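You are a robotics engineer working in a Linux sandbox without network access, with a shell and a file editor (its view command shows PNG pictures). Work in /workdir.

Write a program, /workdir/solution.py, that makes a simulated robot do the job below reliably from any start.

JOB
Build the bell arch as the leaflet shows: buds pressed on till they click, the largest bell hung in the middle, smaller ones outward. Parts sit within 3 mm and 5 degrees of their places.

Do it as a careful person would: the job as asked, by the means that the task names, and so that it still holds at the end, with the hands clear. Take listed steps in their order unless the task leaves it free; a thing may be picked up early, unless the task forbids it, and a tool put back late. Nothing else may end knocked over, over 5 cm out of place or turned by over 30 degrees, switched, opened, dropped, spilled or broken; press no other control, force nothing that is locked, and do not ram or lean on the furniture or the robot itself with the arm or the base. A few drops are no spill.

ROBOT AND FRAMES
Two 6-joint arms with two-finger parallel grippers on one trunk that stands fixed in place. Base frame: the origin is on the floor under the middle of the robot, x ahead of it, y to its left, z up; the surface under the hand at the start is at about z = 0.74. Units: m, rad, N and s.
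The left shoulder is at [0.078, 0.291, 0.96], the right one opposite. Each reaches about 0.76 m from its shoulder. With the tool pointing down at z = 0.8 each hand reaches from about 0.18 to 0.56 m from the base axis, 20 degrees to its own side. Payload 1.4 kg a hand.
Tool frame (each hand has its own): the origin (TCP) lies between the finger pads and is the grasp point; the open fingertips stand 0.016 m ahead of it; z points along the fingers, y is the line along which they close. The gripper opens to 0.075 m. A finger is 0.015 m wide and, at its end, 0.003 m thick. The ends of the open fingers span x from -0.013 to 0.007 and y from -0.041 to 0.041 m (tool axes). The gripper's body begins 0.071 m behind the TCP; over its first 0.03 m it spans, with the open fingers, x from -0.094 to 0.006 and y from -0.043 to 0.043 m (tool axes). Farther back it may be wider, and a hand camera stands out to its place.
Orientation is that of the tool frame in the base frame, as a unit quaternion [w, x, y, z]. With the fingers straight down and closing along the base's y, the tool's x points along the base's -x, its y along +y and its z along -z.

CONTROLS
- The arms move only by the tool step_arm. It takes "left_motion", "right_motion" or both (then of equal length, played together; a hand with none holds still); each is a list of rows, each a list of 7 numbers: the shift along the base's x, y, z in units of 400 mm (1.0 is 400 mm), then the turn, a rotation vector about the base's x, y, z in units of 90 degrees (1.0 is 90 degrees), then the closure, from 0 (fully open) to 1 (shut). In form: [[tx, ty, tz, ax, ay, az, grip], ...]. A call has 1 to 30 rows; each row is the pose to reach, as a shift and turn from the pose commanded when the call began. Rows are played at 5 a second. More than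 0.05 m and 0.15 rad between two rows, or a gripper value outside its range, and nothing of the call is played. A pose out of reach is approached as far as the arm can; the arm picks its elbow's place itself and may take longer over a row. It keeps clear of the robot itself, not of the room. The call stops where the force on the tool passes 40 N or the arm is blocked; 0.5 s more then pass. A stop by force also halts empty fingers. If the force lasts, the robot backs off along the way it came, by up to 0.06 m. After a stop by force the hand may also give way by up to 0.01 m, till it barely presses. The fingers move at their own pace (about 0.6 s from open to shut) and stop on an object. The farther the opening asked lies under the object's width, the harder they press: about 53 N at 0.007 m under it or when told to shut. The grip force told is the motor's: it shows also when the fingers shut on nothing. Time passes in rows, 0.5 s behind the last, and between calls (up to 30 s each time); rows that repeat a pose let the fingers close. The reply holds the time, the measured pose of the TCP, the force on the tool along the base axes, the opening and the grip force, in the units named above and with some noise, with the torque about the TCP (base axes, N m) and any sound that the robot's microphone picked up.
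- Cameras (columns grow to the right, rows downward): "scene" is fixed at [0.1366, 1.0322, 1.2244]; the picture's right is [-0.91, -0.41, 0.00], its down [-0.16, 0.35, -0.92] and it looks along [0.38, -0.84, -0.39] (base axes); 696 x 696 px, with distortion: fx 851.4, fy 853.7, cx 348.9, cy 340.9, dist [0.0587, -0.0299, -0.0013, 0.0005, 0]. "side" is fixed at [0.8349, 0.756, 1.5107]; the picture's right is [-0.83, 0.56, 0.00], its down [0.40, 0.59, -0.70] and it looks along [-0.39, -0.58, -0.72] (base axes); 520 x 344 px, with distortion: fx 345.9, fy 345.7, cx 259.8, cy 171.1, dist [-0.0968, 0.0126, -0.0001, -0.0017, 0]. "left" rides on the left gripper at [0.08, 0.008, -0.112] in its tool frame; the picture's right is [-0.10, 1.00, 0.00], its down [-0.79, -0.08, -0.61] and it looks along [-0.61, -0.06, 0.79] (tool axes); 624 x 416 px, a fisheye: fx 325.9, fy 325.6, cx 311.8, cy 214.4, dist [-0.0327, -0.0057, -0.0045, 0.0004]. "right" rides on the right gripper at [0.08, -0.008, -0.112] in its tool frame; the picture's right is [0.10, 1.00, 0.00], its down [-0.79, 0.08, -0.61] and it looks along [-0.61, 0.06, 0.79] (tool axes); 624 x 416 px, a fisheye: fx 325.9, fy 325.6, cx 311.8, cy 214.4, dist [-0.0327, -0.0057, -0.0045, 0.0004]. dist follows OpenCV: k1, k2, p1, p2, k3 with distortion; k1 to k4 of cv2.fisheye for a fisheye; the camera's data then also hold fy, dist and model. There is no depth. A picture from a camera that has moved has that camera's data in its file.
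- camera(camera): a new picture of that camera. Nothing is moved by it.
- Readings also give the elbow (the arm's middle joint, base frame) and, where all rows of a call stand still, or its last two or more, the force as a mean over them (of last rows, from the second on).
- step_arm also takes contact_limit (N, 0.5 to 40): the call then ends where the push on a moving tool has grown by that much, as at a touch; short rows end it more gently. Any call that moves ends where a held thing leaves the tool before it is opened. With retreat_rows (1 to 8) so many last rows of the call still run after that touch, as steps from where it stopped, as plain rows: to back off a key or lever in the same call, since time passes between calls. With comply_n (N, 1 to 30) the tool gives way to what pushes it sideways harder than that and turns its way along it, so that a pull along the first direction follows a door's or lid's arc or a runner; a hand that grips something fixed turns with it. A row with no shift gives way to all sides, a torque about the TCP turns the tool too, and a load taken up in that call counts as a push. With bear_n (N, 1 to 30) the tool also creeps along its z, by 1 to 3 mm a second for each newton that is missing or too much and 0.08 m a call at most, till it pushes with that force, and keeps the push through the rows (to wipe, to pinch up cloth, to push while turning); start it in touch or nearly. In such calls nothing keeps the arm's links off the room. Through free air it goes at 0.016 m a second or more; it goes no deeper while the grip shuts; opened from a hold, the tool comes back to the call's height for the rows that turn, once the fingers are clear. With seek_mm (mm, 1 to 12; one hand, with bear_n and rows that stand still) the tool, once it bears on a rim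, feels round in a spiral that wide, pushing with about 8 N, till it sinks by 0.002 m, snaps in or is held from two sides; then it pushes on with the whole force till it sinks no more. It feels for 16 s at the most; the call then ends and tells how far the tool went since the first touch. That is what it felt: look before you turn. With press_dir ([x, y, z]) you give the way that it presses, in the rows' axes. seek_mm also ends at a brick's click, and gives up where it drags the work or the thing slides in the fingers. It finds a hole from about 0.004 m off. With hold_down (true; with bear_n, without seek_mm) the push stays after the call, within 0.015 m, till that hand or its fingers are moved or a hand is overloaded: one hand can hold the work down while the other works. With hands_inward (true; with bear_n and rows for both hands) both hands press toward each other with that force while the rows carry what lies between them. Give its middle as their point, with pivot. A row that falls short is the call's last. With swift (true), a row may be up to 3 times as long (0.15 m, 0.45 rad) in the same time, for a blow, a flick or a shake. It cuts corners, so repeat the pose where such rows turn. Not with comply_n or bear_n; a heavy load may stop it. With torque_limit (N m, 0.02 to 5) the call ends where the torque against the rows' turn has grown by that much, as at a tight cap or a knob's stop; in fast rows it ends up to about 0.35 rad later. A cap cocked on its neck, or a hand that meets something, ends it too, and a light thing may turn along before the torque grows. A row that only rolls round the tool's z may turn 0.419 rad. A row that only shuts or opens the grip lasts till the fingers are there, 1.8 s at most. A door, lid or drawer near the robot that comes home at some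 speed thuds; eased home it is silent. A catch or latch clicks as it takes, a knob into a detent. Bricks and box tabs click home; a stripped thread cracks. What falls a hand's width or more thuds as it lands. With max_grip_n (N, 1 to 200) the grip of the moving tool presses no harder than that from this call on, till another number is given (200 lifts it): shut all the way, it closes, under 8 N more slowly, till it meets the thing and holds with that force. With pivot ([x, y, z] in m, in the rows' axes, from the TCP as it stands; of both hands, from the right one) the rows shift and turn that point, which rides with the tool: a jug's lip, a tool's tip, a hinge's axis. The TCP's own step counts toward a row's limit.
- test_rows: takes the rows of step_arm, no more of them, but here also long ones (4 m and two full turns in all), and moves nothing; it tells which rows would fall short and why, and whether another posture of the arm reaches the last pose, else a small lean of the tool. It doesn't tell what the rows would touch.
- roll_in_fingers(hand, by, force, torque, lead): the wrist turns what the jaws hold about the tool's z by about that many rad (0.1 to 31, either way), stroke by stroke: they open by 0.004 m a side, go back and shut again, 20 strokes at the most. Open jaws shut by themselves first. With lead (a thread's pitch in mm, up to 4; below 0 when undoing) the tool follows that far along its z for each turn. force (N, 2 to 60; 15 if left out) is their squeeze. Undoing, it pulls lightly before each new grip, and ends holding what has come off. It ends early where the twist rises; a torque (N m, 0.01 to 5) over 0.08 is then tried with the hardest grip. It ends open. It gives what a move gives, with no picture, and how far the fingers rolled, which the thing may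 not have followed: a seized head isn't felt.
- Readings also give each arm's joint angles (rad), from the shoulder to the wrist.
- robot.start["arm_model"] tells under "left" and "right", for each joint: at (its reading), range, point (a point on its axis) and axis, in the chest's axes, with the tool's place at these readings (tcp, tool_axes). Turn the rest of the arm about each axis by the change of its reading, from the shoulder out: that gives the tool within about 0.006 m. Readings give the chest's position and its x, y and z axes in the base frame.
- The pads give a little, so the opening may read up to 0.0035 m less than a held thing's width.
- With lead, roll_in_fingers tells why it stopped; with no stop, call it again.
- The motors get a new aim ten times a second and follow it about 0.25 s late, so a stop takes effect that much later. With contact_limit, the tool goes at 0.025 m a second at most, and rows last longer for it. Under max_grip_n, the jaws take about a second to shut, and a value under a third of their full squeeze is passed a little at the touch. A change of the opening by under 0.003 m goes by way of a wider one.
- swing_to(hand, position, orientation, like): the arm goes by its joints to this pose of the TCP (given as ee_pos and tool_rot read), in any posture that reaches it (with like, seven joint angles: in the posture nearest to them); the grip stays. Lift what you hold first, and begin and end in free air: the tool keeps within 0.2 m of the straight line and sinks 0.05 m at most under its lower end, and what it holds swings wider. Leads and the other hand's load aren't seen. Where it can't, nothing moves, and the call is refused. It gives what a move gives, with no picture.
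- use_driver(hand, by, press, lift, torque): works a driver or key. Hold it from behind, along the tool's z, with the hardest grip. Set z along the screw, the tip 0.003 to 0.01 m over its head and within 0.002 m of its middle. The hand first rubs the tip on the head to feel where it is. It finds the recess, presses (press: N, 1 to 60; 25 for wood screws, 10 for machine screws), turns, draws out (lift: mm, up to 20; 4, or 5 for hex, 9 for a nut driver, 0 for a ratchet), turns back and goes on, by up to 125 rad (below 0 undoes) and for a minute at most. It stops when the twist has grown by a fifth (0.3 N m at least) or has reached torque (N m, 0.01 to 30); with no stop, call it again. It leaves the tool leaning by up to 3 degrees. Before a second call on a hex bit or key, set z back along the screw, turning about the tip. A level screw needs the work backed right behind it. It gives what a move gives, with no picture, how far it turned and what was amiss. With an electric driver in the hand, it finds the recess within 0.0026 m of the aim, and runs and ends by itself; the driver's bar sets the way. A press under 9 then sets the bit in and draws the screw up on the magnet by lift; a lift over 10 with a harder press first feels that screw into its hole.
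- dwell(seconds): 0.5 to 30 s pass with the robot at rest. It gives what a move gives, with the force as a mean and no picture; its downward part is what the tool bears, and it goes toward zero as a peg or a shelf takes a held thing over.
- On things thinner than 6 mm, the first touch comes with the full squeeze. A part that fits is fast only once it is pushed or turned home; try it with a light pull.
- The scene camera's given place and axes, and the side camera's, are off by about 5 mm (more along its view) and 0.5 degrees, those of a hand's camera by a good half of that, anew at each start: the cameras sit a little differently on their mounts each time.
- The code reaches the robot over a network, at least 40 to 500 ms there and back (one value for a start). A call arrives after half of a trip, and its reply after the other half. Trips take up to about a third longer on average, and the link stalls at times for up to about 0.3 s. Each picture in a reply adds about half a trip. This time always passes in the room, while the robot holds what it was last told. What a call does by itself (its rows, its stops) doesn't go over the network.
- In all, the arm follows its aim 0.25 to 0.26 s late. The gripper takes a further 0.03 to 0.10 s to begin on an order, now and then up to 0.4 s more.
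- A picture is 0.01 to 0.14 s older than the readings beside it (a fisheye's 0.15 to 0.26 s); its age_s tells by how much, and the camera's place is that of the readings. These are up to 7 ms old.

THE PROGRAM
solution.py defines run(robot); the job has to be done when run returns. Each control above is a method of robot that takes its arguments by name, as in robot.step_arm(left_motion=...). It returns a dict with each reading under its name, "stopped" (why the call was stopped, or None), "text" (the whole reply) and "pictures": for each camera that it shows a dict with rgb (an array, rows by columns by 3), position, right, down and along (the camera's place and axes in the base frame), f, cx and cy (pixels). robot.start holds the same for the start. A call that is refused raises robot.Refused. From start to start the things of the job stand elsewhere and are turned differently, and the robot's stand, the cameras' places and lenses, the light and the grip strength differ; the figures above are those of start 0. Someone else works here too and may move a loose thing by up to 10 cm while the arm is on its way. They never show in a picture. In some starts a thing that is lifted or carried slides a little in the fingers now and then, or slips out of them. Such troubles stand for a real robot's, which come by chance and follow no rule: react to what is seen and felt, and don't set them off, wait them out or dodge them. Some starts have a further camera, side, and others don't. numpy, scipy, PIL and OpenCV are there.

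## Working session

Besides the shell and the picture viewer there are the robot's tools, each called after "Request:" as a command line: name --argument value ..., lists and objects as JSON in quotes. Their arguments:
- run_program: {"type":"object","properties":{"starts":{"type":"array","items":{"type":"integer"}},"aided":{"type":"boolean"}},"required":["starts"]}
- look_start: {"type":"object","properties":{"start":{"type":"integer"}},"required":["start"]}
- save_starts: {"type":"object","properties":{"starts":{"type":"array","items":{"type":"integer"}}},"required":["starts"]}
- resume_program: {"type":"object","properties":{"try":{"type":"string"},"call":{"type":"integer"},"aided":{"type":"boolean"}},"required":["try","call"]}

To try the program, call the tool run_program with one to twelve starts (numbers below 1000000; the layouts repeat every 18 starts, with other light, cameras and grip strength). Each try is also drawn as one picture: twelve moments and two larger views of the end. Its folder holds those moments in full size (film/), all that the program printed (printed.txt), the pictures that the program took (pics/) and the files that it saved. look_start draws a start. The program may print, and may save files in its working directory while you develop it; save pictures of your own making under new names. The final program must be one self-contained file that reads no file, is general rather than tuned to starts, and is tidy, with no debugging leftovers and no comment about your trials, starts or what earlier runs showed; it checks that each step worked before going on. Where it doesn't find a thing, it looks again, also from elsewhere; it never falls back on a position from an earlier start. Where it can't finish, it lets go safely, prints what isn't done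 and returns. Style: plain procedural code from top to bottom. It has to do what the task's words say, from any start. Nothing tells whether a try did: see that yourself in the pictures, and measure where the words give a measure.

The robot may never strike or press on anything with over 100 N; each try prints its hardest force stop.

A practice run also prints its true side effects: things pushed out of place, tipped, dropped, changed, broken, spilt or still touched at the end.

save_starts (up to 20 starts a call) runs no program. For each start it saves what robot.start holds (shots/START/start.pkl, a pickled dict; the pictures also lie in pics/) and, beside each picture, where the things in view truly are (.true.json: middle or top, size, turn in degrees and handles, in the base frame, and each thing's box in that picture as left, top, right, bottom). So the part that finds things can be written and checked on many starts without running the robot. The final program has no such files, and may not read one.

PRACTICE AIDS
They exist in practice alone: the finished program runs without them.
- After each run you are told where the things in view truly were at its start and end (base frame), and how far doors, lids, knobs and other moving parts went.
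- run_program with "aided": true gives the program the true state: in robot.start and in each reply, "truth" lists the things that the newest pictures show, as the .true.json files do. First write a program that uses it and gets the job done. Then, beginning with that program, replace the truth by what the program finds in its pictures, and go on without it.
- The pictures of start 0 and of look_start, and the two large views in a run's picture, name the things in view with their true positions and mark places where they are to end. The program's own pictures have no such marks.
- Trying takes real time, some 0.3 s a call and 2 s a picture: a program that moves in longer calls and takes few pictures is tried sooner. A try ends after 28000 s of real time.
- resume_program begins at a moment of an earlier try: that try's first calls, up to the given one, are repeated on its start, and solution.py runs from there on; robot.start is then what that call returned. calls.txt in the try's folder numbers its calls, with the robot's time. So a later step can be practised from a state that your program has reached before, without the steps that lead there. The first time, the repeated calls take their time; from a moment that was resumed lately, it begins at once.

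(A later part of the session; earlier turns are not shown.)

```bash
cd /workdir; cat src/00*.py 2>/dev/null; cat src/10_geometry.py src/15_sizes.py src/20_shapes.py src/30_paths.py
```

```text
from itertools import combinations
from types import SimpleNamespace

import cv2
import numpy as np
from scipy.spatial.transform import Rotation

HANDS = ("left", "right")
SIDE = {"left": 1.0, "right": -1.0}
UP = np.array([0.0, 0.0, 1.0])
MM = 0.001
DEG = np.pi / 180


# ---------------------------------------------------------------- frames

def turn(axis, angle):
    """Rotation matrices about the x, y or z axis (0, 1, 2) for an array of angles."""
    angle = np.asarray(angle, float)
    i, j = (axis + 1) % 3, (axis + 2) % 3
    R = np.zeros(angle.shape + (3, 3))
    R[..., axis, axis] = 1
    R[..., i, i] = R[..., j, j] = np.cos(angle)
    R[..., j, i] = np.sin(angle)
    R[..., i, j] = -np.sin(angle)
    return R


def frame(R=np.eye(3), p=(0.0, 0.0, 0.0)):
    R, p = np.asarray(R, float), np.asarray(p, float)
    T = np.zeros(np.broadcast_shapes(R.shape[:-2], p.shape[:-1]) + (4, 4))
    T[..., :3, :3], T[..., :3, 3], T[..., 3, 3] = R, p, 1
    return T


def inverse(T):
    return np.linalg.inv(T)


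def apply(T, points):
    return np.asarray(points, float) @ T[:3, :3].T + T[:3, 3]


def shifted(T, by):
    T = T.copy()
    T[..., :3, 3] += by
    return T


def unit(v):
    v = np.asarray(v, float)
    return v / (np.linalg.norm(v, axis=-1, keepdims=True) + 1e-12)


def rotation(vector):
    return Rotation.from_rotvec(vector).as_matrix()


def rotvec(R):
    return Rotation.from_matrix(R).as_rotvec()


def wrap(angle, period=2 * np.pi):
    return (angle + period / 2) % period - period / 2


def yaw_of(T):
    return np.arctan2(T[1, 0], T[0, 0])


def flat_frame(x, y, z, yaw):
    return frame(turn(2, yaw), (x, y, z))


def blend(A, B, share):
    """Poses between A and B, for an array of shares."""
    share = np.asarray(share, float)[:, None]
    R = rotation(share * rotvec(B[:3, :3] @ A[:3, :3].T)) @ A[:3, :3]
    return frame(R, A[:3, 3] + share * (B[:3, 3] - A[:3, 3]))


# ---------------------------------------------------------------- kinematics

TOOL_DOWN = np.diag([-1.0, 1.0, -1.0])
WRIST_TO_TCP = np.array([0.044, 0.0, 0.1663])
JOINT_LOW = np.array([-2.2, -1.53, 0.42, -1.53, -1.53, -2.05])
JOINT_HIGH = np.array([2.2, 2.05, 3.0, 1.53, 1.53, 2.05])


def arm_base(hand):
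    return frame(p=(0.06, 0.3 * SIDE[hand], 0.96))


def links(base, q):
    """Shoulder, elbow, fourth joint and wrist, the axes of the fourth link, and the tool's pose."""
    q = np.asarray(q, float)
    A = base[:3, :3] @ turn(2, q[..., 0])
    shoulder = base[:3, 3] + A @ [0.02, 0, 0]
    elbow = shoulder + A @ turn(1, q[..., 1]) @ [0, 0, 0.264]
    fourth = elbow + A @ turn(1, q[..., 1] + q[..., 2] - np.pi / 2) @ [0.245, 0, 0.06]
    B = A @ turn(1, q[..., 1] + q[..., 2] + q[..., 3] - np.pi)
    wrist = fourth + B @ [0, 0, -0.074]
    R = B @ turn(0, q[..., 4]) @ turn(2, q[..., 5]) @ TOOL_DOWN
    return shoulder, elbow, fourth, wrist, B, frame(R, wrist + R @ WRIST_TO_TCP)


def tool_pose(base, q):
    return links(base, q)[-1]


def solve_joints(base, T):
    """Joint angles for an array of tool poses; NaN where the arm is too short."""
    T = inverse(base) @ T
    R = T[..., :3, :3]
    w = T[..., :3, 3] - R @ WRIST_TO_TCP
    heading = np.arctan2(w[..., 1], w[..., 0])
    M = turn(2, -heading) @ R @ TOOL_DOWN
    pitch = np.arctan2(M[..., 0, 2], M[..., 2, 2])
    out = np.hypot(w[..., 0], w[..., 1]) - 0.02 + 0.074 * np.sin(pitch)
    up = w[..., 2] + 0.074 * np.cos(pitch)
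    upper, fore = 0.264, np.hypot(0.245, 0.06)
    cosine = (out ** 2 + up ** 2 - upper ** 2 - fore ** 2) / (2 * upper * fore)
    bend = np.arccos(np.where(np.abs(cosine) <= 1, cosine, np.nan))
    lean = np.arctan2(out, up) - np.arctan2(fore * np.sin(bend), upper + fore * np.cos(bend))
    elbow = bend + np.arctan2(0.06, 0.245)
    return np.stack([heading, lean, elbow, pitch + np.pi - lean - elbow,
                     np.arcsin(np.clip(-M[..., 1, 2], -1, 1)), np.arctan2(M[..., 1, 0], M[..., 1, 1])], -1)


def joint_room(arm, q):
    """How far the tightest joint is from its end; negative where the pose is out of reach."""
    low, high = JOINT_LOW + np.maximum(arm.offsets, 0), JOINT_HIGH + np.minimum(arm.offsets, 0)
    return np.nan_to_num(np.minimum(q - low, high - q).min(-1), nan=-1.0)


def tool_axes(yaw, tilt, roll=0.0):
    """Tool axes: heading yaw, fingers tilted forward from straight down, then rolled about themselves."""
    return turn(2, yaw) @ turn(1, -np.asarray(tilt, float)) @ turn(2, roll) @ TOOL_DOWN


def gravity_torques(q):
    """Rough torques of the arm's own weight about its joints."""
    shoulder, elbow, fourth, wrist, B, T = links(frame(), q)
    side = turn(2, q[0])[:, 1]
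    joints = [(shoulder, side), (elbow, side), (fourth, side), (wrist, B[:, 0])]
    masses = [(1.2, (shoulder + elbow) / 2), (1.0, (elbow + fourth) / 2), (0.45, (fourth + wrist) / 2),
              (1.1, wrist + 0.06 * T[:3, 2])]
    torques = np.zeros(6)
    for j, (point, axis) in enumerate(joints):
        moment = sum(mass * (centre - point) for mass, centre in masses[j:])
        torques[j + 1] = 9.81 * (moment[0] * axis[1] - moment[1] * axis[0])
    return torques


# ---------------------------------------------------------------- sizes of the kit (in mm)

BELLS = {"large": (21.5, 61), "medium": (18, 55.2), "small": (15, 50), "tiny": (12, 44.9)}
BELL_SKIRT = [(1, 0), (0.912, 0.1), (0.802, 0.28), (0.72, 0.5), (0.649, 0.72), (0.508, 0.85), (0.305, 0.95)]
BELL_HEAD, BELL_NECK, RING_RADIUS, RING_WIRE = 23.6, 3.7, 9.5, 1.77
BUD_PROFILE = [(0, 0), (10.7, 0), (10.7, 12.5), (6.6, 15.2), (10.2, 21.1), (8.9, 28), (2.9, 35.4), (1, 41), (0, 41)]
POST_PROFILE = [(0, 0), (7.75, 0), (7.75, 19.3), (14.7, 19.3), (15, 29), (9.9, 33.4), (12.9, 45.5), (13.2, 55.7), (9.9, 88), (8.7, 117),
                (12.8, 122), (8.6, 127.6), (13.4, 135.7), (14, 144.4), (4.8, 144.4), (4.7, 176.4), (3.5, 178.5), (0, 178.5)]
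POST_BAND = (19.4, 27.5)
PLINTH_STEP, PLINTH_TOP, SOCKET_X, SOCKET_RADIUS, SPAN = 13.4, (85.8, 375.6), 18.0, 8.1, 165.0
BAR, BORE_RADIUS, CREST_X = (21.8, 21.7), 5.2, (2.7, 10.0)
CREST = [(0, 63.3), (10, 58.2), (20.4, 53.4), (29.5, 47.7), (40.1, 40.4), (54.5, 43.2), (63.6, 42.1), (79.8, 39.7), (89.2, 34.1),
         (95.9, 30.6), (110.5, 34.4), (128.3, 30), (133.6, 25)]
HOOK, HOOK_PITCH, HOOK_WIRE = [(-11, 13.5), (-29.5, 13.5), (-38.5, 7.8), (-48.1, 14.9)], 43.0, 1.75
SHOULDER, HUNG_RING, ENTRY = 145.1, 10.5, {"post": 19.0, "lintel": 33.7, "bud": 12.0}
STEADY_TILT = {"bud": 18, "large": 30, "medium": 28, "small": 26, "tiny": 24}
LEAFLET, RIB = (420.0, 134.0, 265.0, 193.0), (-65.5, 100.0, 30.0, 10.0, 9.0)
TABLE_TOP, FELT_TOP, STAND = 0.74, 0.758, (324.0, 960.0, 805.0, 865.0)
FELT_HALF, CUP = (154.5, 424.7), (100.3, 260.2, 40.0, 12.6, 8.1)
FINGER_OUTER = [(6.4, 0, 16), (6.4, 2.63, 16), (6.4, 7.55, -10.9), (6.4, 18.8, -38), (6.4, 25, -50), (6.4, 25, -66)]
FINGER_INNER = [(6.4, 0, 16), (-4.5, 0, 16), (-14, 0, 6), (-28.9, 0.87, -10), (-44, 1.8, -28), (-92, 2, -48), (-92, 2, -66)]


# ---------------------------------------------------------------- shapes of the parts (in mm)
# A shape lists the edges that a camera can see of it and a grid of the space that it fills.
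# Long things have y along their length and x away from the viewer; turned things have z as their axis.

WOOD, BRASS, FELT, DARK, GREY, CREASE, PAPER = range(7)
X_AXIS, Y_AXIS = np.eye(3)[:2]


def along(points, step=1.0):
    """Points spaced along a polyline, with its direction at each."""
    points = np.asarray(points, float)
    spots, ways = [], []
    for a, b in zip(points[:-1], points[1:]):
        count = max(int(round(np.linalg.norm(b - a) / step)), 1)
        spots.append(a + (np.arange(count)[:, None] + 0.5) / count * (b - a))
        ways.append(np.tile(unit(b - a), (count, 1)))
    return np.vstack(spots), np.vstack(ways)


def edge(spots, ways, face_a, face_b, stuff, inner=CREASE, outward=None):
    """An edge between two faces. stuff lies inside it where it is an outline, inner where both faces show."""
    outward = np.add(face_a, face_b) if outward is None else outward
    columns = [np.broadcast_to(c, (len(spots), np.shape(c)[-1])) for c in (spots, ways, face_a, face_b, outward, [stuff, inner])]
    return {"edges": np.hstack(columns)}


def circle(radius, count):
    angle = np.arange(count) * 2 * np.pi / count
    out = np.c_[np.cos(angle), np.sin(angle), np.zeros(count)]
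    return radius * out, out, np.cross(UP, out)


def lathe(profile, stuff):
    """A turned body from its (radius, height) corners."""
    profile = np.array(profile, float)
    spots, ways = along(profile, 0.8)
    normals = unit(np.diff(profile, axis=0)[:, ::-1] * [1, -1])
    pieces = [{"cones": np.c_[spots, ways[:, 1], -ways[:, 0], np.full(len(spots), stuff)],
               "fills": [lambda p, grow: (np.hypot(p[..., 0], p[..., 1]) < np.interp(p[..., 2], *profile[1:-1, ::-1].T) + grow)
                         & (np.abs(p[..., 2] - profile[[0, -1], 1].mean()) < np.ptp(profile[:, 1]) / 2 + grow)]}]
    for (radius, height), a, b in zip(profile[1:-1], normals[:-1], normals[1:]):
        if a[0] * b[1] - a[1] * b[0] > 0:
            ring, out, way = circle(radius, int(7 * radius) + 6)
            pieces.append(edge(ring + height * UP, way, a[0] * out + a[1] * UP, b[0] * out + b[1] * UP, stuff,
                               CREASE if a @ b < 0.5 and stuff == WOOD else -1))
    return pieces


def wire(points, radius):
    spots, ways = along(points, 0.8)
    return [{"wires": np.c_[spots, ways, np.full(len(spots), radius)],
             "balls": np.c_[spots, np.full(len(spots), radius)]}]


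def slab(front, back, top, bottom):
    """A wooden slab between two values of x, with a flat underside and an upper outline of (y, z) corners."""
    top = np.array(top, float)
    corners = np.vstack([[top[0, 0], bottom], top, [top[-1, 0], bottom], [top[0, 0], bottom]])
    normals = np.c_[np.zeros(len(corners) - 1), unit(np.diff(corners, axis=0)[:, ::-1] * [-1, 1])]
    pieces = [{"fills": [lambda p, grow: (np.abs(p[..., 0] - (front + back) / 2) < (back - front) / 2 + grow)
                         & (np.abs(p[..., 1] - top[[0, -1], 0].mean()) < np.ptp(top[:, 0]) / 2 + grow)
                         & (p[..., 2] > bottom - 0.6) & (p[..., 2] < np.interp(p[..., 1], *top.T) + grow)]}]
    for k, normal in enumerate(normals):
        for x, face in ((front, -X_AXIS), (back, X_AXIS)):
            pieces.append(edge(*along([(x, *corners[k]), (x, *corners[k + 1])], 1.5), face, normal, WOOD))
        if normal @ normals[k - 1] < 0.3:
            pieces.append(edge(*along([(front, *corners[k]), (back, *corners[k])]), normal, normals[k - 1], WOOD))
    return pieces


def block(x, y, length_x, length_y, bottom, top):
    return slab(x - length_x / 2, x + length_x / 2, [(y - length_y / 2, top), (y + length_y / 2, top)], bottom)


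def hole(centre, radius):
    ring, out, way = circle(radius, 48)
    return [edge(ring + centre, way, UP, UP, DARK, DARK, out)]


def build(pieces, grid=True):
    shape = {}
    for key, width, lengths in (("edges", 17, [0, 1, 2]), ("cones", 5, [0, 1]), ("wires", 7, [0, 1, 2, 6])):
        shape[key] = np.vstack([np.zeros((0, width))] + [piece[key] for piece in pieces if key in piece])
        shape[key][:, lengths] *= MM
    if grid:
        spots = np.vstack([shape["edges"][:, :3], shape["wires"][:, :3]]) / MM
        low, high = np.floor(spots.min(0)) - 4, np.ceil(spots.max(0)) + 4
        cell = float(np.ceil((np.prod(high - low) / 3e6) ** 0.5))
        cells = np.stack(np.meshgrid(*[np.arange(a, b + 1, cell, dtype=np.float32) for a, b in zip(low, high)], indexing="ij"), -1)
        filled = np.zeros(cells.shape[:3], np.uint8)
        for level, grow in ((1, 1.5), (2, -0.9 * cell)):
            for piece in pieces:
                for fill in piece.get("fills", []):
                    filled[fill(cells, grow)] = level
                for ball in piece.get("balls", []):
                    near = tuple(slice(max(c - 4, 0), c + 5) for c in np.round((ball[:3] - low) / cell).astype(int))
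                    filled[near][np.linalg.norm(cells[near] - ball[:3], axis=-1) < ball[3] + grow] = level
        shape.update(grid=filled, low=low * MM, high=high * MM, cell=cell * MM)
        core = cells[filled == 2]
        shape["core"] = core[np.random.default_rng(0).integers(len(core), size=60)] * MM if len(core) else None
        shape["area"] = (len(core) * cell ** 3) ** (2 / 3)
    spots = np.vstack([shape["edges"][:, :3], shape["wires"][:, :3]]
                      + [circle(radius, 8)[0] + height * UP for radius, height in shape["cones"][::8, :2]])
    spacing = 0.006 + 0.03 * np.ptp(spots, axis=0).max()
    shape["spots"], shape["skin"] = spots, spots[np.unique(spots // spacing, axis=0, return_index=True)[1]]
    return shape


def bell_pieces(radius, height):
    body = height - BELL_HEAD
    skirt = [(radius * r, body * z) for r, z in BELL_SKIRT]
    ring = circle(RING_RADIUS, 36)[0][:, [2, 0, 1]] + (height - RING_RADIUS - RING_WIRE) * UP
    return (lathe([(0, 0)] + skirt + [(BELL_NECK, body), (BELL_NECK, body + 3.5), (0, body + 3.5)], BRASS)
            + wire(np.vstack([ring, ring[:1]]), RING_WIRE))


def post_pieces():
    pieces = lathe(POST_PROFILE, WOOD)
    for height, outward in ((POST_BAND[0], -UP), (POST_BAND[1], UP)):
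        ring, out, way = circle(POST_PROFILE[3][0], 80)
        pieces.append(edge(ring + height * UP, way, out, out, BRASS, BRASS, outward))
    return pieces


def plinth_pieces():
    return (block(0, 0, 99.7, 389.4, 0, PLINTH_STEP) + block(0, 0, *PLINTH_TOP, PLINTH_STEP, 35)
            + [piece for side in (-1, 1) for piece in hole((SOCKET_X, side * SPAN, 35), SOCKET_RADIUS)])


def lintel_pieces():
    crest = [(-y, z) for y, z in CREST[::-1]] + CREST[1:]
    pieces = block(0, 0, BAR[0], 370, 0, BAR[1]) + slab(*CREST_X, crest, BAR[1])
    for side in (-1, 1):
        pieces += hole((0, side * SPAN, BAR[1]), BORE_RADIUS)
    for k in range(-3, 4):
        pieces += wire([(x, k * HOOK_PITCH, z) for x, z in HOOK], HOOK_WIRE)
    return pieces


def board_pieces():
    x, y = FELT_HALF
    corners = np.array([(-x, -y, 0), (x, -y, 0), (x, y, 0), (-x, y, 0), (-x, -y, 0)])
    spots, ways = along(corners, 2.0)
    pieces = [edge(spots, ways, UP, UP, FELT, FELT, np.cross(ways, UP))]
    for side in (-1, 1):
        pieces += block(CUP[0], side * CUP[1], CUP[2], CUP[2], 0, CUP[3]) + hole((CUP[0], side * CUP[1], CUP[3]), CUP[4])
    return pieces


def leaflet_pieces():
    """The card that leans back from its front edge, which lies along y."""
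    half, run, height = LEAFLET[0] / 2, LEAFLET[1], LEAFLET[2]
    spots, ways = along([(run, half, height), (0, half, 0), (0, -half, 0), (run, -half, height)], 4.0)
    face = unit((-height, 0, run))
    return [edge(spots, ways, face, face, PAPER, PAPER, np.cross(ways, face)),
            {"fills": [lambda p, grow: (p[..., 0] > p[..., 2] * run / height + 2) & (np.abs(p[..., 1]) < half + grow)]}]


def finger_pieces(side):
    """One finger, its inner face at y = 0."""
    pieces = []
    for points, outward in ((FINGER_OUTER, (0.3, 1, 0.6)), (FINGER_INNER, (0, -1, 0.3))):
        corners, outward = np.array(points) * [1, side, 1], np.array(outward) * [1, side, 1]
        pieces += [edge(*along(corners[:-2]), X_AXIS, -X_AXIS, GREY, GREY, outward), edge(*along(corners[-3:]), UP, UP, -1, -1)]
    heights, thick = np.array(FINGER_OUTER)[:0:-1, [2, 1]].T
    depths, back = np.array(FINGER_INNER)[:0:-1, [2, 0]].T
    pieces.append({"fills": [lambda p, grow: (side * p[..., 1] > -grow) & (side * p[..., 1] < np.interp(p[..., 2], heights, thick) + grow)
                             & (p[..., 0] < 6.4 + grow) & (p[..., 0] > np.interp(p[..., 2], depths, back) - grow) & (p[..., 2] < 16 + grow)]})
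    return pieces


def make_shapes():
    shapes = {kind: build(bell_pieces(*size)) for kind, size in BELLS.items()}
    shapes.update(post=build(post_pieces()), bud=build(lathe(BUD_PROFILE, BRASS)), plinth=build(plinth_pieces()),
                  lintel=build(lintel_pieces()), board=build(board_pieces()), leaflet=build(leaflet_pieces()),
                  finger_a=build(finger_pieces(1)), finger_b=build(finger_pieces(-1)), stand=build(block(0, 0, *STAND)))
    return shapes


# ---------------------------------------------------------------- clearance and paths

def finger_balls():
    rows = [(13, (-2, 4), 3), (6, (-8, 3), 3.5), (-2, (-14, -5, 3), 4), (-15, (-27, -14, 0), 6),
            (-30, (-45, -30, -15, -2), 9), (-50, (-84, -65, -45, -25, -6), 12)]
    return np.array([(x, r, z, r) for z, xs, r in rows for x in xs]) * MM


FINGER_BALLS = finger_balls()
HAND_BALLS = np.array([(x, y, -82, 18) for x in (-79, -45, -10) for y in (-27, 0, 27)]
                      + [(-44, 0, z, 33) for z in (-110, -140, -170, -200)]
                      + [(x, 0, -120, 9) for x in (0, 15, 30, 45, 60)] + [(88, 0, -120, 21)]) * MM


def arm_balls(arm, q, opening, load=None):
    """Balls (x, y, z, radius) that cover the arm, for an array of postures. load: balls in the tool frame."""
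    shoulder, elbow, fourth, wrist, B, T = links(arm.base, q)
    local = np.vstack([FINGER_BALLS, FINGER_BALLS * [1, -1, 1, 1], HAND_BALLS] + ([] if load is None else [load]))
    spread = np.sign(local[:, 1]) * (np.arange(len(local)) < 2 * len(FINGER_BALLS)) * np.reshape(opening, (-1, 1)) / 2
    centres = [local[:, :3] @ T[:, :3, :3].transpose(0, 2, 1) + T[:, None, :3, 3] + spread[..., None] * T[:, None, :3, 1]]
    radii = [local[:, 3]]
    for a, b, shares, radius in ((shoulder, elbow, (0.6, 0.8, 1.0), 0.045), (elbow, fourth, (0.25, 0.5, 0.75, 1.0), 0.04),
                                 (wrist, wrist + B[:, :, 0], (0.07,), 0.043)):
        centres.append(a[:, None] + np.array(shares)[:, None] * (b - a)[:, None])
        radii.append(np.full(len(shares), radius))
    return np.concatenate(centres, 1), np.concatenate(radii)


def solid(T, centre, half, radius=0.0):
    """A box (three half sizes) or an upright cylinder (radius, half height), grown by radius and given in the frame T."""
    return T[:3, :3], apply(T, centre), np.asarray(half, float), radius


def gaps(centres, radii, solids, horizon=0.03):
    """The least distance, up to horizon, between any ball and any solid, for each posture."""
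    least, radii = np.full(len(centres), horizon), np.broadcast_to(radii, centres.shape[1]).astype(np.float32)
    points = np.ascontiguousarray(centres.T, np.float32)
    low, high = (points.min(2, initial=9) - radii - horizon).T, (points.max(2, initial=-9) + radii + horizon).T
    for R, centre, half, radius in solids:
        reach = np.abs(R) @ half[[0, -2, -1]] + radius
        near = np.all((centre + reach > low) & (centre - reach < high), 1)
        if near.any():
            x, y, z = np.abs(np.tensordot(np.float32(R.T), points[:, near] - np.float32(centre)[:, None, None], 1))
            out = np.array([x, y, z] if len(half) == 3 else [np.sqrt(x * x + y * y), z]) - np.float32(half)[:, None, None]
            distance = np.sqrt((np.maximum(out, 0) ** 2).sum(0)) + np.minimum(out.max(0), 0)
            least = np.minimum(least, (distance - radii[near, None]).min(0) - radius)
    return least


def fixed_solids(hand):
    """The robot's own stand and mast, and the foot of this arm."""
    base = frame()
    return [solid(base, (0, 0, 0.835), (0.162, 0.48, 0.03)),
            solid(base, (-0.07, 0, 1.2), (0, 0, 0.4), 0.05),
            solid(arm_base(hand), (0, 0, -0.04), (0, 0, 0.04), 0.05)]


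def joint_line(a, b, step=0.03):
    count = int(np.ceil(np.abs((b - a) * [1.5, 1.5, 1.3, 0.9, 0.8, 0.5]).max() / step)) + 1
    return np.linspace(a, b, max(count, 2))


def plan_path(arm, start, goal, solids, opening, load=None, margin=0.025):
    """Corner postures of a clear way from start to goal, or None. Near its ends it may pass as close as they lie."""
    ends = np.array([start, goal])
    end_room = np.minimum(gaps(*arm_balls(arm, ends, opening, load), solids) - 0.002, margin)
    end_tcp = tool_pose(arm.base, ends)[:, :3, 3]

    def free(a, b):
        q = joint_line(a, b)
        away = np.linalg.norm(tool_pose(arm.base, q)[:, None, :3, 3] - end_tcp, axis=-1)
        need = np.minimum((end_room + 0.25 * away).min(1), margin)
        return np.all(gaps(*arm_balls(arm, q, opening, load), solids) >= need)

    def raised(q):
        T = tool_pose(arm.base, q)
        inward = unit((arm.base - T)[:3, 3] * [1, 1, 0])
        shifts = [h * UP + back * inward for h in (0.06, 0.12, 0.2) for back in (0.0, 0.07)]
        options = solve_joints(arm.base, np.array([shifted(T, s) for s in shifts]))
        return [q] + [o for o in options if joint_room(arm, o) > 0.05 and free(q, o)]

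    if free(start, goal):
        return [start, goal]
    pairs = sorted(((a, b) for bs in [raised(goal)] for a in raised(start) for b in bs),
                   key=lambda ab: np.abs(ab[0] - start).sum() + np.abs(ab[0] - ab[1]).sum() + np.abs(ab[1] - goal).sum())
    for a, b in pairs:
        if free(a, b):
            return [start, a, b, goal]
    rng = np.random.default_rng(0)
    trees = [[[start]] + [[start, a] for a, _ in pairs[-1:]], [[goal]] + [[goal, b] for _, b in pairs[-1:]]]
    low, high = [-1.4, -0.7, 0.7, 0.0, -0.9, -1.9], [1.4, 0.9, 2.1, 1.5, 0.9, 1.9]
    for attempt in range(500):
        grow, other = trees[attempt % 2], trees[1 - attempt % 2]
        aim = rng.uniform(low, high)
        branch = min(grow, key=lambda way: np.linalg.norm(way[-1] - aim))
        aim = branch[-1] + (aim - branch[-1]) * rng.uniform(0.1, 0.6)
        if not free(branch[-1], aim):
            continue
        grow.append(branch + [aim])
        meet = min(other, key=lambda way: np.linalg.norm(way[-1] - aim))
        if free(aim, meet[-1]):
            way = (grow[-1] + meet[::-1])[::1 - 2 * (attempt % 2)]
            short = [0]
            while short[-1] < len(way) - 1:
                short.append(next(k for k in range(len(way) - 1, short[-1], -1)
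                                  if k == short[-1] + 1 or free(way[short[-1]], way[k])))
            return [way[k] for k in short]
    return None


def timed(arm, corners, speed=1.0):
    """One posture for each row along the corners, slower at every corner."""
    rows = []
    for a, b in zip(corners[:-1], corners[1:]):
        if np.abs(b - a).max() < 1e-6:
            continue
        q = joint_line(a, b)
        T = tool_pose(arm.base, q)
        shift = np.linalg.norm(np.diff(T[:, :3, 3], axis=0), axis=1)
        swing = np.linalg.norm(rotvec(T[1:, :3, :3] @ T[:-1, :3, :3].transpose(0, 2, 1)), axis=1)
        length = np.r_[0, np.cumsum(np.maximum(np.maximum(shift / 0.042, swing / 0.135), np.abs(q[1] - q[0]).max() / 0.16))]
        steps = np.r_[0.5, np.ones(max(int(np.ceil(length[-1] / speed - 1)), 0)), 0.5]
        share = np.interp(np.cumsum(steps) / steps.sum() * length[-1], length, np.linspace(0, 1, len(q)))
        rows += list(a + share[:, None] * (b - a)) + [b]
    return rows
```

```bash
cd /workdir; cat src/40_fit.py src/50_arm.py
```

```text
# ---------------------------------------------------------------- pictures and fitting shapes to them

def project(lens, points):
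    """Pixels of points given in a camera's own frame."""
    x, y, z = np.moveaxis(points, -1, 0)
    k = lens["dist"]
    if lens["model"] == "fisheye":
        radius = np.hypot(x, y) + 1e-12
        angle = np.minimum(np.arctan2(radius, z), 1.4)
        scale = angle * np.polyval([k[3], k[2], k[1], k[0], 1], angle ** 2) / radius
        u, v = scale * x, scale * y
    else:
        z = np.maximum(z, np.hypot(x, y) + 1e-9)
        x, y = x / z, y / z
        square = x * x + y * y
        scale = np.polyval([k[4], k[1], k[0], 1], square)
        u = x * scale + 2 * k[2] * x * y + k[3] * (square + 2 * x * x)
        v = y * scale + k[2] * (square + 2 * y * y) + 2 * k[3] * x * y
    return np.stack([lens["f"] * u + lens["cx"], lens["fy"] * v + lens["cy"]], -1)


def pixel_ray(lens, pixel):
    """The direction, in a fisheye camera's frame, that a pixel looks along."""
    K = np.array([[lens["f"], 0, lens["cx"]], [0, lens["fy"], lens["cy"]], [0, 0, 1]])
    return unit(np.r_[cv2.fisheye.undistortPoints(np.array([[pixel]], float), K, np.array(lens["dist"][:4], float)).ravel(), 1])


def camera_pose(picture):
    u, _, v = np.linalg.svd(np.array([picture["right"], picture["down"], picture["along"]]).T)
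    return frame(u @ v, picture["position"])


def sigmoid(x):
    return 0.5 + 0.5 * np.tanh(x / 2)


def make_view(picture, cast=(1.0, 1.0, 1.0)):
    """A picture with maps of how much each pixel looks like brass, felt and wood."""
    rgb = picture["rgb"].astype(np.float32) / np.float32(cast)
    logs = np.log(cv2.GaussianBlur(rgb, (0, 0), 0.9) + 4)
    red, yellow = logs[..., 0] - logs[..., 1], logs[..., 1] - logs[..., 2]
    brass = sigmoid((yellow - 1.1 * red - 0.16) / 0.05) * sigmoid((yellow - 0.2) / 0.05)
    felt = sigmoid((-0.02 - red - yellow) / 0.04)
    wood = sigmoid((red - 0.07) / 0.03) * (1 - brass)
    rosewood = wood * sigmoid((0.8 * red - yellow) / 0.04)
    rows, columns = np.indices(red.shape)
    usable = np.zeros(red.shape, bool)
    usable[3:-3, 3:-3] = True
    if picture["model"] == "fisheye":
        usable &= (np.hypot(columns - picture["cx"], rows - picture["cy"]) < 0.97 * picture["f"]) & (rows < picture["cy"] + 0.28 * picture["f"])
    return {"lens": {key: picture[key] for key in ("f", "fy", "cx", "cy", "dist", "model")}, "T": camera_pose(picture),
            "rgb": cv2.GaussianBlur(rgb, (0, 0), 0.5), "stuff": np.dstack([wood, brass, felt]), "rosewood": rosewood, "usable": usable}


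def pick(image, pixels):
    u, v = np.moveaxis(np.round(pixels).astype(int), -1, 0)
    return image[np.clip(v, 0, image.shape[0] - 1), np.clip(u, 0, image.shape[1] - 1)]


def in_picture(view, pixels):
    return pick(view["usable"], pixels)


def pixels_of(view, points):
    return project(view["lens"], apply(inverse(view["T"]), points))


def sample(image, pixels):
    pixels = pixels.astype(np.float32)
    return cv2.remap(image, pixels[..., 0], pixels[..., 1], cv2.INTER_LINEAR, borderMode=cv2.BORDER_REPLICATE)


def outline(shape, eye):
    """Edge points of a shape as seen from eye, their outward normals and what lies inside them."""
    edges = shape["edges"]
    ray = edges[:, :3] - eye
    front_a, front_b = (ray * edges[:, 6:9]).sum(1) < 0, (ray * edges[:, 9:12]).sum(1) < 0
    stuff = np.where(front_a != front_b, edges[:, 15], np.where(front_a, edges[:, 16], -1))
    edges, ray = edges[stuff >= 0], ray[stuff >= 0]
    normal = unit(np.cross(edges[:, 3:6], ray))
    parts = [(edges[:, :3], normal * np.sign((normal * edges[:, 12:15]).sum(1, keepdims=True) + 1e-12), stuff[stuff >= 0])]
    radius, height, out, up, stuff = shape["cones"].T
    cosine = (out * radius + up * (height - eye[2])) / (out * np.hypot(eye[0], eye[1]) + 1e-12)
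    seen = np.abs(cosine) < 1
    wires = shape["wires"]
    across = np.cross(wires[:, 3:6], unit(wires[:, :3] - eye))
    broad = np.linalg.norm(across, axis=1) > 0.35
    for side in (-1, 1):
        angle = np.arctan2(eye[1], eye[0]) + side * np.arccos(cosine[seen])
        way = np.c_[np.cos(angle), np.sin(angle)]
        parts.append((np.c_[way * radius[seen, None], height[seen]], np.c_[way * out[seen, None], up[seen]], stuff[seen]))
        normal = side * unit(across[broad])
        parts.append((wires[broad, :3] + normal * wires[broad, 6:], normal, np.full(len(normal), BRASS)))
    points, normals, stuff = (np.concatenate(column) for column in zip(*parts))
    return points, normals, stuff.astype(int)


def hidden(points, shape, T, level):
    """Which points (camera frame) lie behind a shape at T: behind its core for level 2, or near it for level 1."""
    back = inverse(T)
    start = apply(back, points)
    length = np.linalg.norm(points, axis=1)
    way = (back[:3, 3] - start) / length[:, None] + 1e-9
    a, b = (shape["low"] - start) / way, (shape["high"] - start) / way
    enter, leave = np.maximum(np.minimum(a, b).max(1), 0.003 if level == 1 else 0.0015), np.minimum(np.maximum(a, b).min(1), length)
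    result = leave > enter
    if result.any():
        steps = enter[result, None] + (leave - enter)[result, None] * np.linspace(0, 1, 40) ** 1.3
        cells = np.round((start[result, None] + steps[..., None] * way[result, None] - shape["low"]) / shape["cell"]).astype(int)
        result[result] = shape["grid"][tuple(np.moveaxis(np.clip(cells, 0, np.array(shape["grid"].shape) - 1), -1, 0))].max(1) >= level
    return result


def visible_outline(view, shape, T, screens, spacing=3.0):
    """Evenly spaced outline points of a shape at T (camera frame) that the picture shows."""
    points, normals, stuff = outline(shape, inverse(T)[:3, 3])
    points, normals = apply(T, points), normals @ T[:3, :3].T
    pixels = project(view["lens"], points)
    keep = np.flatnonzero(in_picture(view, pixels) & (points[:, 2] > 0.02))
    if "grid" in shape:
        keep = keep[~hidden(points[keep], shape, T, 2)]
    cell = np.c_[pixels[keep] // spacing, normals[keep, :2] > 0] @ [1, 1e3, 1e6, 2e6]
    keep = keep[np.sort(np.unique(cell, return_index=True)[1])]
    for other, place in screens:
        keep = keep[~hidden(points[keep], other, place, 1)]
    return points[keep], normals[keep], stuff[keep], pixels[keep]


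def measure(view, shape, T, screens, reach, spacing=3.0):
    """Search the picture across each outline point, up to reach pixels, for edges of the right kind."""
    points, normals, stuff, pixels = visible_outline(view, shape, T, screens, spacing)
    if len(points) < 4:
        return None
    way = unit(project(view["lens"], points + 1e-5 * np.cross(normals, unit(points))) - pixels)
    across = way[:, ::-1] * [1, -1]
    gain = ((project(view["lens"], points + 1e-5 * normals) - pixels) * across).sum(1, keepdims=True) / 1e-5
    across, gain = across * np.sign(gain), np.abs(gain)
    steps = np.arange(-int(reach) - 3, int(reach) + 4)
    line = pixels[:, None] + steps[:, None] * across[:, None]
    rgb = sum(sample(view["rgb"], line + shift * way[:, None]) for shift in (-1.2, 0, 1.2)) / 3
    change = rgb[:, 3:-1] - rgb[:, 1:-3]
    mean = cv2.blur(rgb, (7, 1))[:, 2:-2] + 10
    level = np.linalg.norm(mean, axis=-1)
    light = (change * mean).sum(-1) / level ** 2
    hue = np.linalg.norm(change - light[..., None] * mean, axis=-1) / level
    contrast = np.hypot(light, 2.5 * hue)
    kinds = sample(view["stuff"], line)
    inside, outside = np.maximum(kinds[:, :-4], kinds[:, 1:-3]), kinds[:, 4:]
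    mirroring = 0.7 * (1 - kinds[:, :-4, FELT]) * outside[..., FELT]
    gates = [inside[..., WOOD] * (1 - 0.3 * outside[..., WOOD]), np.maximum(inside[..., BRASS] * (1 - 0.8 * outside[..., BRASS]), mirroring),
             inside[..., FELT] * (1 - outside[..., FELT]), light > 0,
             (1 - kinds[:, :-4, BRASS]) * np.where(light > 0, 1, 0.5), 0.6 * inside[..., WOOD] * outside[..., WOOD],
             (1 - inside[..., WOOD]) * outside[..., WOOD] * (light < 0)]
    gate = np.stack(gates)[stuff, np.arange(len(stuff))]
    before, here, after = ((contrast * level)[:, k:k + len(steps) - 6] for k in range(3))
    strength = (here >= before) * (here > after) * (contrast ** 2 / (contrast ** 2 + 0.12 ** 2) * (0.1 + 0.9 * gate))[:, 1:-1]
    strength *= in_picture(view, line[:, 3:-3])
    offset = steps[3:-3] + 0.5 * (before - after) / np.minimum(before - 2 * here + after, -1e-6)
    best = np.argsort(-strength, axis=1)[:, :5]
    return {"offset": np.take_along_axis(offset, best, 1), "strength": np.take_along_axis(strength, best, 1), "stuff": stuff,
            "slope": gain * np.c_[normals, np.cross(points, normals)], "pixels": pixels, "across": across, "points": points}


def support(found, shift, width):
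    """How well the edges that were found agree with the outline shifted by so many pixels."""
    return found["strength"] * np.exp(-0.5 * np.minimum(((found["offset"] - shift[..., None]) / width) ** 2, 60))


def fit(targets, place, spread, start=None, reaches=(10, 4, 2), guesses=0, spacing=3.0):
    """Find the numbers x for which the shapes, at place(x) in their cameras' frames, lie on the pictures' edges.

    targets lists (view, shape, screens), and spread says how far from zero each number is expected to lie.
    Returns x, the share of the outline that was matched, the number of outline points and x's uncertainty.
    """
    spread = np.asarray(spread, float)
    x = np.zeros(len(spread)) if start is None else np.array(start, float)
    result = {"x": x, "match": 0.0, "count": 0, "doubt": spread}
    for stage, reach in enumerate(reaches):
        poses = np.array(place(x))
        moves = np.array([place(x + step) for step in np.diag(spread * 1e-3)]) @ inverse(poses)
        twists = np.concatenate([moves[..., :3, 3], moves[..., [2, 0, 1], [1, 2, 0]]], -1) * 1e3
        seen = [(k, measure(view, shape, poses[k], screens, reach, spacing)) for k, (view, shape, screens) in enumerate(targets)]
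        seen = [(k, m) for k, m in seen if m is not None]
        if not seen:
            return dict(result, match=0.0, count=0)
        slope = np.vstack([m["slope"] @ twists[:, k].T for k, m in seen])
        found = {key: np.concatenate([m[key] for _, m in seen]) for key in ("offset", "strength", "stuff")}
        here, step, width = x / spread, np.zeros(len(x)), max(reach / 2.5, 0.8)
        if guesses and stage == 0:
            trials = np.random.default_rng(0).normal(size=(guesses, len(x)))
            trials *= np.minimum(1, 0.6 * reach / np.sqrt(((trials @ slope.T) ** 2).mean(1) + 1e-9))[:, None]
            trials[0] = 0
            width = max(reach / 5, 1.0)
            merit = np.log(0.1 + support(found, trials @ slope.T, width).sum(-1)).sum(1) - 0.5 * ((here + trials) ** 2).sum(1)
            step = trials[np.argmax(merit)]
        for width in np.geomspace(width, max(reach / 6, 0.7), 8):
            weights = support(found, slope @ step, width)
            total = weights.sum(1)
            trust = total / (total + 0.15) / (0.5 + 0.5 * width ** 2)
            aim = (weights * found["offset"]).sum(1) / (total + 1e-30)
            stiffness = slope.T @ (trust[:, None] * slope) + np.eye(len(x))
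            step = np.linalg.solve(stiffness, slope.T @ (trust * aim) - here)
        x = x + step * spread
        matched = support(found, slope @ step, 1.0).max(1)[found["stuff"] != CREASE]
        result = {"x": x, "match": float(matched.mean()) if len(matched) else 0.0, "count": len(matched),
                  "doubt": spread * np.sqrt(np.diag(np.linalg.inv(stiffness)))}
    return result


def nudged(T, x, pivot=(0.0, 0.0, 0.0)):
    """T shifted by x[:3] and turned by x[3:6] about its own point pivot, along the axes that T is given in."""
    R, centre = rotation(x[3:6]), apply(T, pivot)
    return frame(R @ T[:3, :3], centre + x[:3] + R @ (T[:3, 3] - centre))


# ---------------------------------------------------------------- driving an arm
# A joint rests short of its command by a friction that grows with its load, and its link lies off its reading by an offset,
# by a sag under the arm's weight and by the play of its gear. The readings are true near the ready posture.
# Shoulder and elbow stick and then jump, so fine corrections are left to the other joints.

FRICTION, LOAD_FRICTION = np.array([0.4, 0.28, 0.4, 0.72, 0.68, 0.74]) * DEG, np.array([0, 0.13, 0.115, 0.3, 0.78, 0]) * DEG
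DROOP, RESTING_LAG = np.array([0, -0.033, -0.035, -0.17, -0.6, 0]) * DEG, np.array([2, 0.75, 0.75, 2, 2, 2])
SCATTER = np.array([0.12, 0.35, 0.3, 0.12, 0.08, 0.15]) * DEG
GEAR_PLAY = np.array([0.15, 0.03, 0.05, 0.06, 0.08, 0.08]) * DEG
USUAL_OFFSETS, USUAL_SAG = np.array([0, 0.21, -0.1, -0.87, 0, 0]) * DEG, np.array([0, 0.03, 0.24, 0.25, 0.8, 0]) * DEG
READY = solve_joints(frame(), frame(TOOL_DOWN, (0.24, 0, 0.02)))
ERROR_SPREAD = np.r_[np.array([0.4, 0.25, 0.5, 3, 1.2, 2.2]) * DEG, 1.3 * MM, 1.0 * MM, 0.6 * MM, 0.3 * DEG, 1.0 * DEG]
FULL_OPENING, TCP, STRETCHED = 0.075, np.zeros(3), 52 * DEG


def slopes(base, q, point=TCP):
    """How a point of the tool shifts and how the tool turns with each joint."""
    now, near = tool_pose(base, q), tool_pose(base, q + 1e-4 * np.eye(6))
    return np.c_[near[:, :3, :3] @ point + near[:, :3, 3] - apply(now, point), rotvec(near[:, :3, :3] @ now[:3, :3].T)].T / 1e-4


def misfit(T, aim, point=TCP):
    return np.r_[apply(aim, point) - apply(T, point), rotvec(aim[:3, :3] @ T[:3, :3].T)]


def read_joints(reply, hand):
    """The joint angles, whose own readings are coarse, refined by the reading of the tool's pose."""
    q, s = reply[hand + "_joint angles"], SIDE[hand]
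    q = np.array([-s * q[0], q[1], q[3], q[4], s * (q[5] - np.pi / 2), s * q[6]])
    T = frame(Rotation.from_quat(np.roll(reply[hand + "_tool_rot"], -1)).as_matrix(), reply[hand + "_ee_pos"])
    weights = np.repeat([12.0, 1.0], 3)
    slope = weights[:, None] * slopes(arm_base(hand), q)
    return q + np.linalg.solve(slope.T @ slope + np.eye(6), slope.T @ (weights * misfit(tool_pose(arm_base(hand), q), T)))


def with_errors(arm, errors):
    """A copy of the arm with these joint offsets, shift of the base and extra sag of the wrist."""
    shift = (tool_pose(frame(), READY) - tool_pose(frame(), READY + errors[:6]))[:3, 3] + errors[6:9] + 0.0052 * UP
    base = frame(turn(1, -1.0 * DEG), arm_base(arm.hand)[:3, 3] + shift)
    return SimpleNamespace(**dict(vars(arm), base=base, offsets=USUAL_OFFSETS + errors[:6], sag=USUAL_SAG + np.r_[0, 0, 0, errors[9:], 0]))


def new_arm(reply, hand):
    read, picture = read_joints(reply, hand), reply["pictures"][hand]
    grey = picture["rgb"][360:400, 260:360].mean((0, 1))
    mount = inverse(tool_pose(arm_base(hand), read)) @ camera_pose(picture)
    arm = SimpleNamespace(hand=hand, cast=grey / grey.mean(), mount=mount, read=read, command=read, side=np.zeros(6),
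                          asked=FULL_OPENING, opening=reply[hand + "_gripper_width"], force=np.zeros(3), heard="", held=None)
    return with_errors(arm, np.zeros(len(ERROR_SPREAD)))


def link_angles(arm, read, side):
    return read + arm.offsets + arm.sag * gravity_torques(read) - GEAR_PLAY * side


def posture(arm):
    return link_angles(arm, arm.read, arm.side)


def pose(arm):
    return tool_pose(arm.base, posture(arm))


def play_side(side, change):
    return np.clip(side + change / GEAR_PLAY, -1, 1)


def friction_at(q):
    """Each joint's friction in this posture, and the lead that its command needs to bear the load."""
    torques = gravity_torques(q)
    return FRICTION + LOAD_FRICTION * np.abs(torques), DROOP * torques


def commands(arm, postures, touching):
    """The joint commands under which the links pass through these postures, none too far from the one before."""
    start, side, (friction, droop) = posture(arm), arm.side, friction_at(arm.read)
    lag = (arm.command - arm.read - droop) / friction
    aims, before, lead = [arm.command], start, np.clip(lag, -RESTING_LAG, RESTING_LAG)
    for q in postures:
        way = np.sign(q - before) * (np.abs(q - before) > 0.02 * DEG)
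        kept = (way * lag > 0.5) * (1.0 if touching else np.exp(-np.abs(q - start) / (1.5 * DEG)))
        side, lead = np.where(way, way, side), np.where(way, kept * lag + (1 - kept) * way, lead)
        read, before = q, np.where(way, q, before)
        for _ in range(3):
            read = read + q - link_angles(arm, read, side)
        friction, droop = friction_at(read)
        aim = read + droop + lead * friction
        step = misfit(*tool_pose(frame(), [aims[-1], aim]))
        count = int(max(np.linalg.norm(step[:3]) / 0.046, np.linalg.norm(step[3:]) / 0.142)) + 1
        aims += list(np.linspace(aims[-1], aim, count + 1)[1:])
    return np.array(aims[1:])


def motion_rows(arm, aims):
    start, T = tool_pose(frame(), arm.command), tool_pose(frame(), aims)
    return np.c_[(T[:, :3, 3] - start[:3, 3]) / 0.4, rotvec(T[:, :3, :3] @ start[:3, :3].T) / (np.pi / 2),
                 np.full(len(T), np.clip(1 - arm.asked / FULL_OPENING, 0, 1))].tolist()


def take_readings(arm, reply, aims, whole, touching):
    """Follow the joints' friction and play through the commands that were played."""
    read = read_joints(reply, arm.hand)
    if not whole:
        aims = aims[:np.argmin(np.abs(aims - read).max(1))]
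    guess, run, (friction, droop) = arm.read, np.zeros(6), friction_at(read)
    for aim in aims - droop:
        change = np.clip(guess, aim - friction, aim + friction) - guess
        guess, run = guess + change, np.where(change * run < 0, 0, run) + change
        arm.side = play_side(arm.side, change)
    travelled = np.abs(run) > 2.5 * DEG
    arm.side = np.where(travelled, arm.side, play_side(arm.side, read - guess))
    lag = (aims[-1] - read if whole else 0) - droop
    if whole and not touching:
        lag = np.clip(lag + 0.2 * travelled * (np.sign(run) * friction - lag), -2.5 * friction, 2.5 * friction)
    arm.read, arm.command, arm.opening = read, read + droop + lag, reply[arm.hand + "_gripper_width"]
    arm.force, arm.heard = np.array(reply[arm.hand + "_ft_force"]), arm.heard + " " + reply.get("heard", "")


def play(job, arm, postures, touching=False, **options):
    """Take the arm through these postures, one a row. False if it was stopped. When touching, it keeps up its push."""
    aims = commands(arm, postures, touching)
    for first in range(0, len(aims), 30):
        try:
            reply = job.robot.step_arm(**{arm.hand + "_motion": motion_rows(arm, aims[first:first + 30])}, **options)
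        except job.robot.Refused:
            return False
        whole = not reply["stopped"] and not any(" hand " in key for key in reply)
        take_readings(arm, reply, aims[first:first + 30], whole, touching or first + 30 < len(aims))
        job.clicks += sum(sign * reply.get("heard", "").count(sound) for sound, sign in (("snap", 1), ("click", 1), ("pop", -1)))
        if not whole:
            return False
    return True


def clicked(arm):
    """Whether the held thing was heard to click, with no pop after it."""
    return arm.held is not None and max(arm.heard.rfind("snap"), arm.heard.rfind("click")) > arm.heard.rfind("pop")


def set_fingers(job, arm, opening, **options):
    """Open or shut the fingers and wait till they are still."""
    arm.asked = opening
    for _ in range(4):
        before = arm.opening
        play(job, arm, [posture(arm)] * 2, **options)
        if min(abs(arm.opening - before), abs(arm.opening - opening)) < 0.001:
            return


def glide(job, arm, T, step=0.008, touching=False):
    """Take the tool to T in a straight line."""
    miss = misfit(pose(arm), T)
    count = int(max(np.linalg.norm(miss[:3]), 0.2 * np.linalg.norm(miss[3:])) / step) + 1
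    rows = [q for q in solve_joints(arm.base, blend(pose(arm), T, np.r_[1:count + 1, count] / count)) if joint_room(arm, q) > -0.02]
    return play(job, arm, rows or [posture(arm)], touching)


def settle(job, arm, T, tolerance, points=(TCP,), hover=None):
    """Bring some points of the tool to where they lie in T, stirring as few joints as will do.

    With hover, they are to stay about so far above, on the arc that the shoulder alone will lower them along.
    """
    def too_low(miss):
        return np.maximum(10 * miss[2::6] - hover / 2, 0).max() if hover else 0.0

    for tolerance in tolerance * np.linspace(1, 2.5, 9 if tolerance < 0.001 else 4):
        q, miss, slope = posture(arm), [], []
        for point in points:
            weights, moves = np.diag([1, 1, 1, 0.03, 0.03, 0.03]), slopes(arm.base, q, point)
            if hover:
                weights[:3, 2] = np.r_[-moves[:2, 1] / moves[2, 1], 0.1]
            miss.append(weights @ misfit(pose(arm), T, point) + 0.1 * (hover or 0) * np.eye(6)[2])
            slope.append(weights @ moves)
        miss, slope = np.concatenate(miss), np.vstack(slope)
        if np.all(np.linalg.norm(miss.reshape(-1, 2, 3), axis=2) < (tolerance, max(tolerance, 0.0007))) and too_low(miss) < 0.001:
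            return
        best, change = np.linalg.norm(miss) + too_low(miss), None
        for joints in (list(some) for count in range(1, 7) for some in combinations(range(6), count)):
            steps = np.linalg.solve(slope[:, joints].T @ slope[:, joints] + 1e-5 * np.eye(len(joints)), slope[:, joints].T @ miss)
            left = np.linalg.norm(np.r_[miss - slope[:, joints] @ steps, 0.6 * (np.linalg.norm(slope, axis=0) * SCATTER)[joints]])
            left += too_low(miss - slope[:, joints] @ steps) + 0.1 * steps @ steps
            if left < best:
                best, change = left, np.eye(6)[:, joints] @ steps
        if change is None or clicked(arm) or not play(job, arm, timed(arm, [q, q + change], 0.5)):
            return


def height_over(arm, T, points):
    """How far the highest of some points of the tool is above where it lies in T."""
    return (apply(pose(arm), points) - apply(T, points))[:, 2].max()


def sink(job, arm, point, by):
    """Lower a point of the tool by the shoulder alone."""
    q = posture(arm)
    change = -np.eye(6)[1] * by / slopes(arm.base, q, point)[2, 1]
    return play(job, arm, q + np.array([0.3, 0.55, 0.8, 1, 1])[:, None] * change, touching=True)
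```

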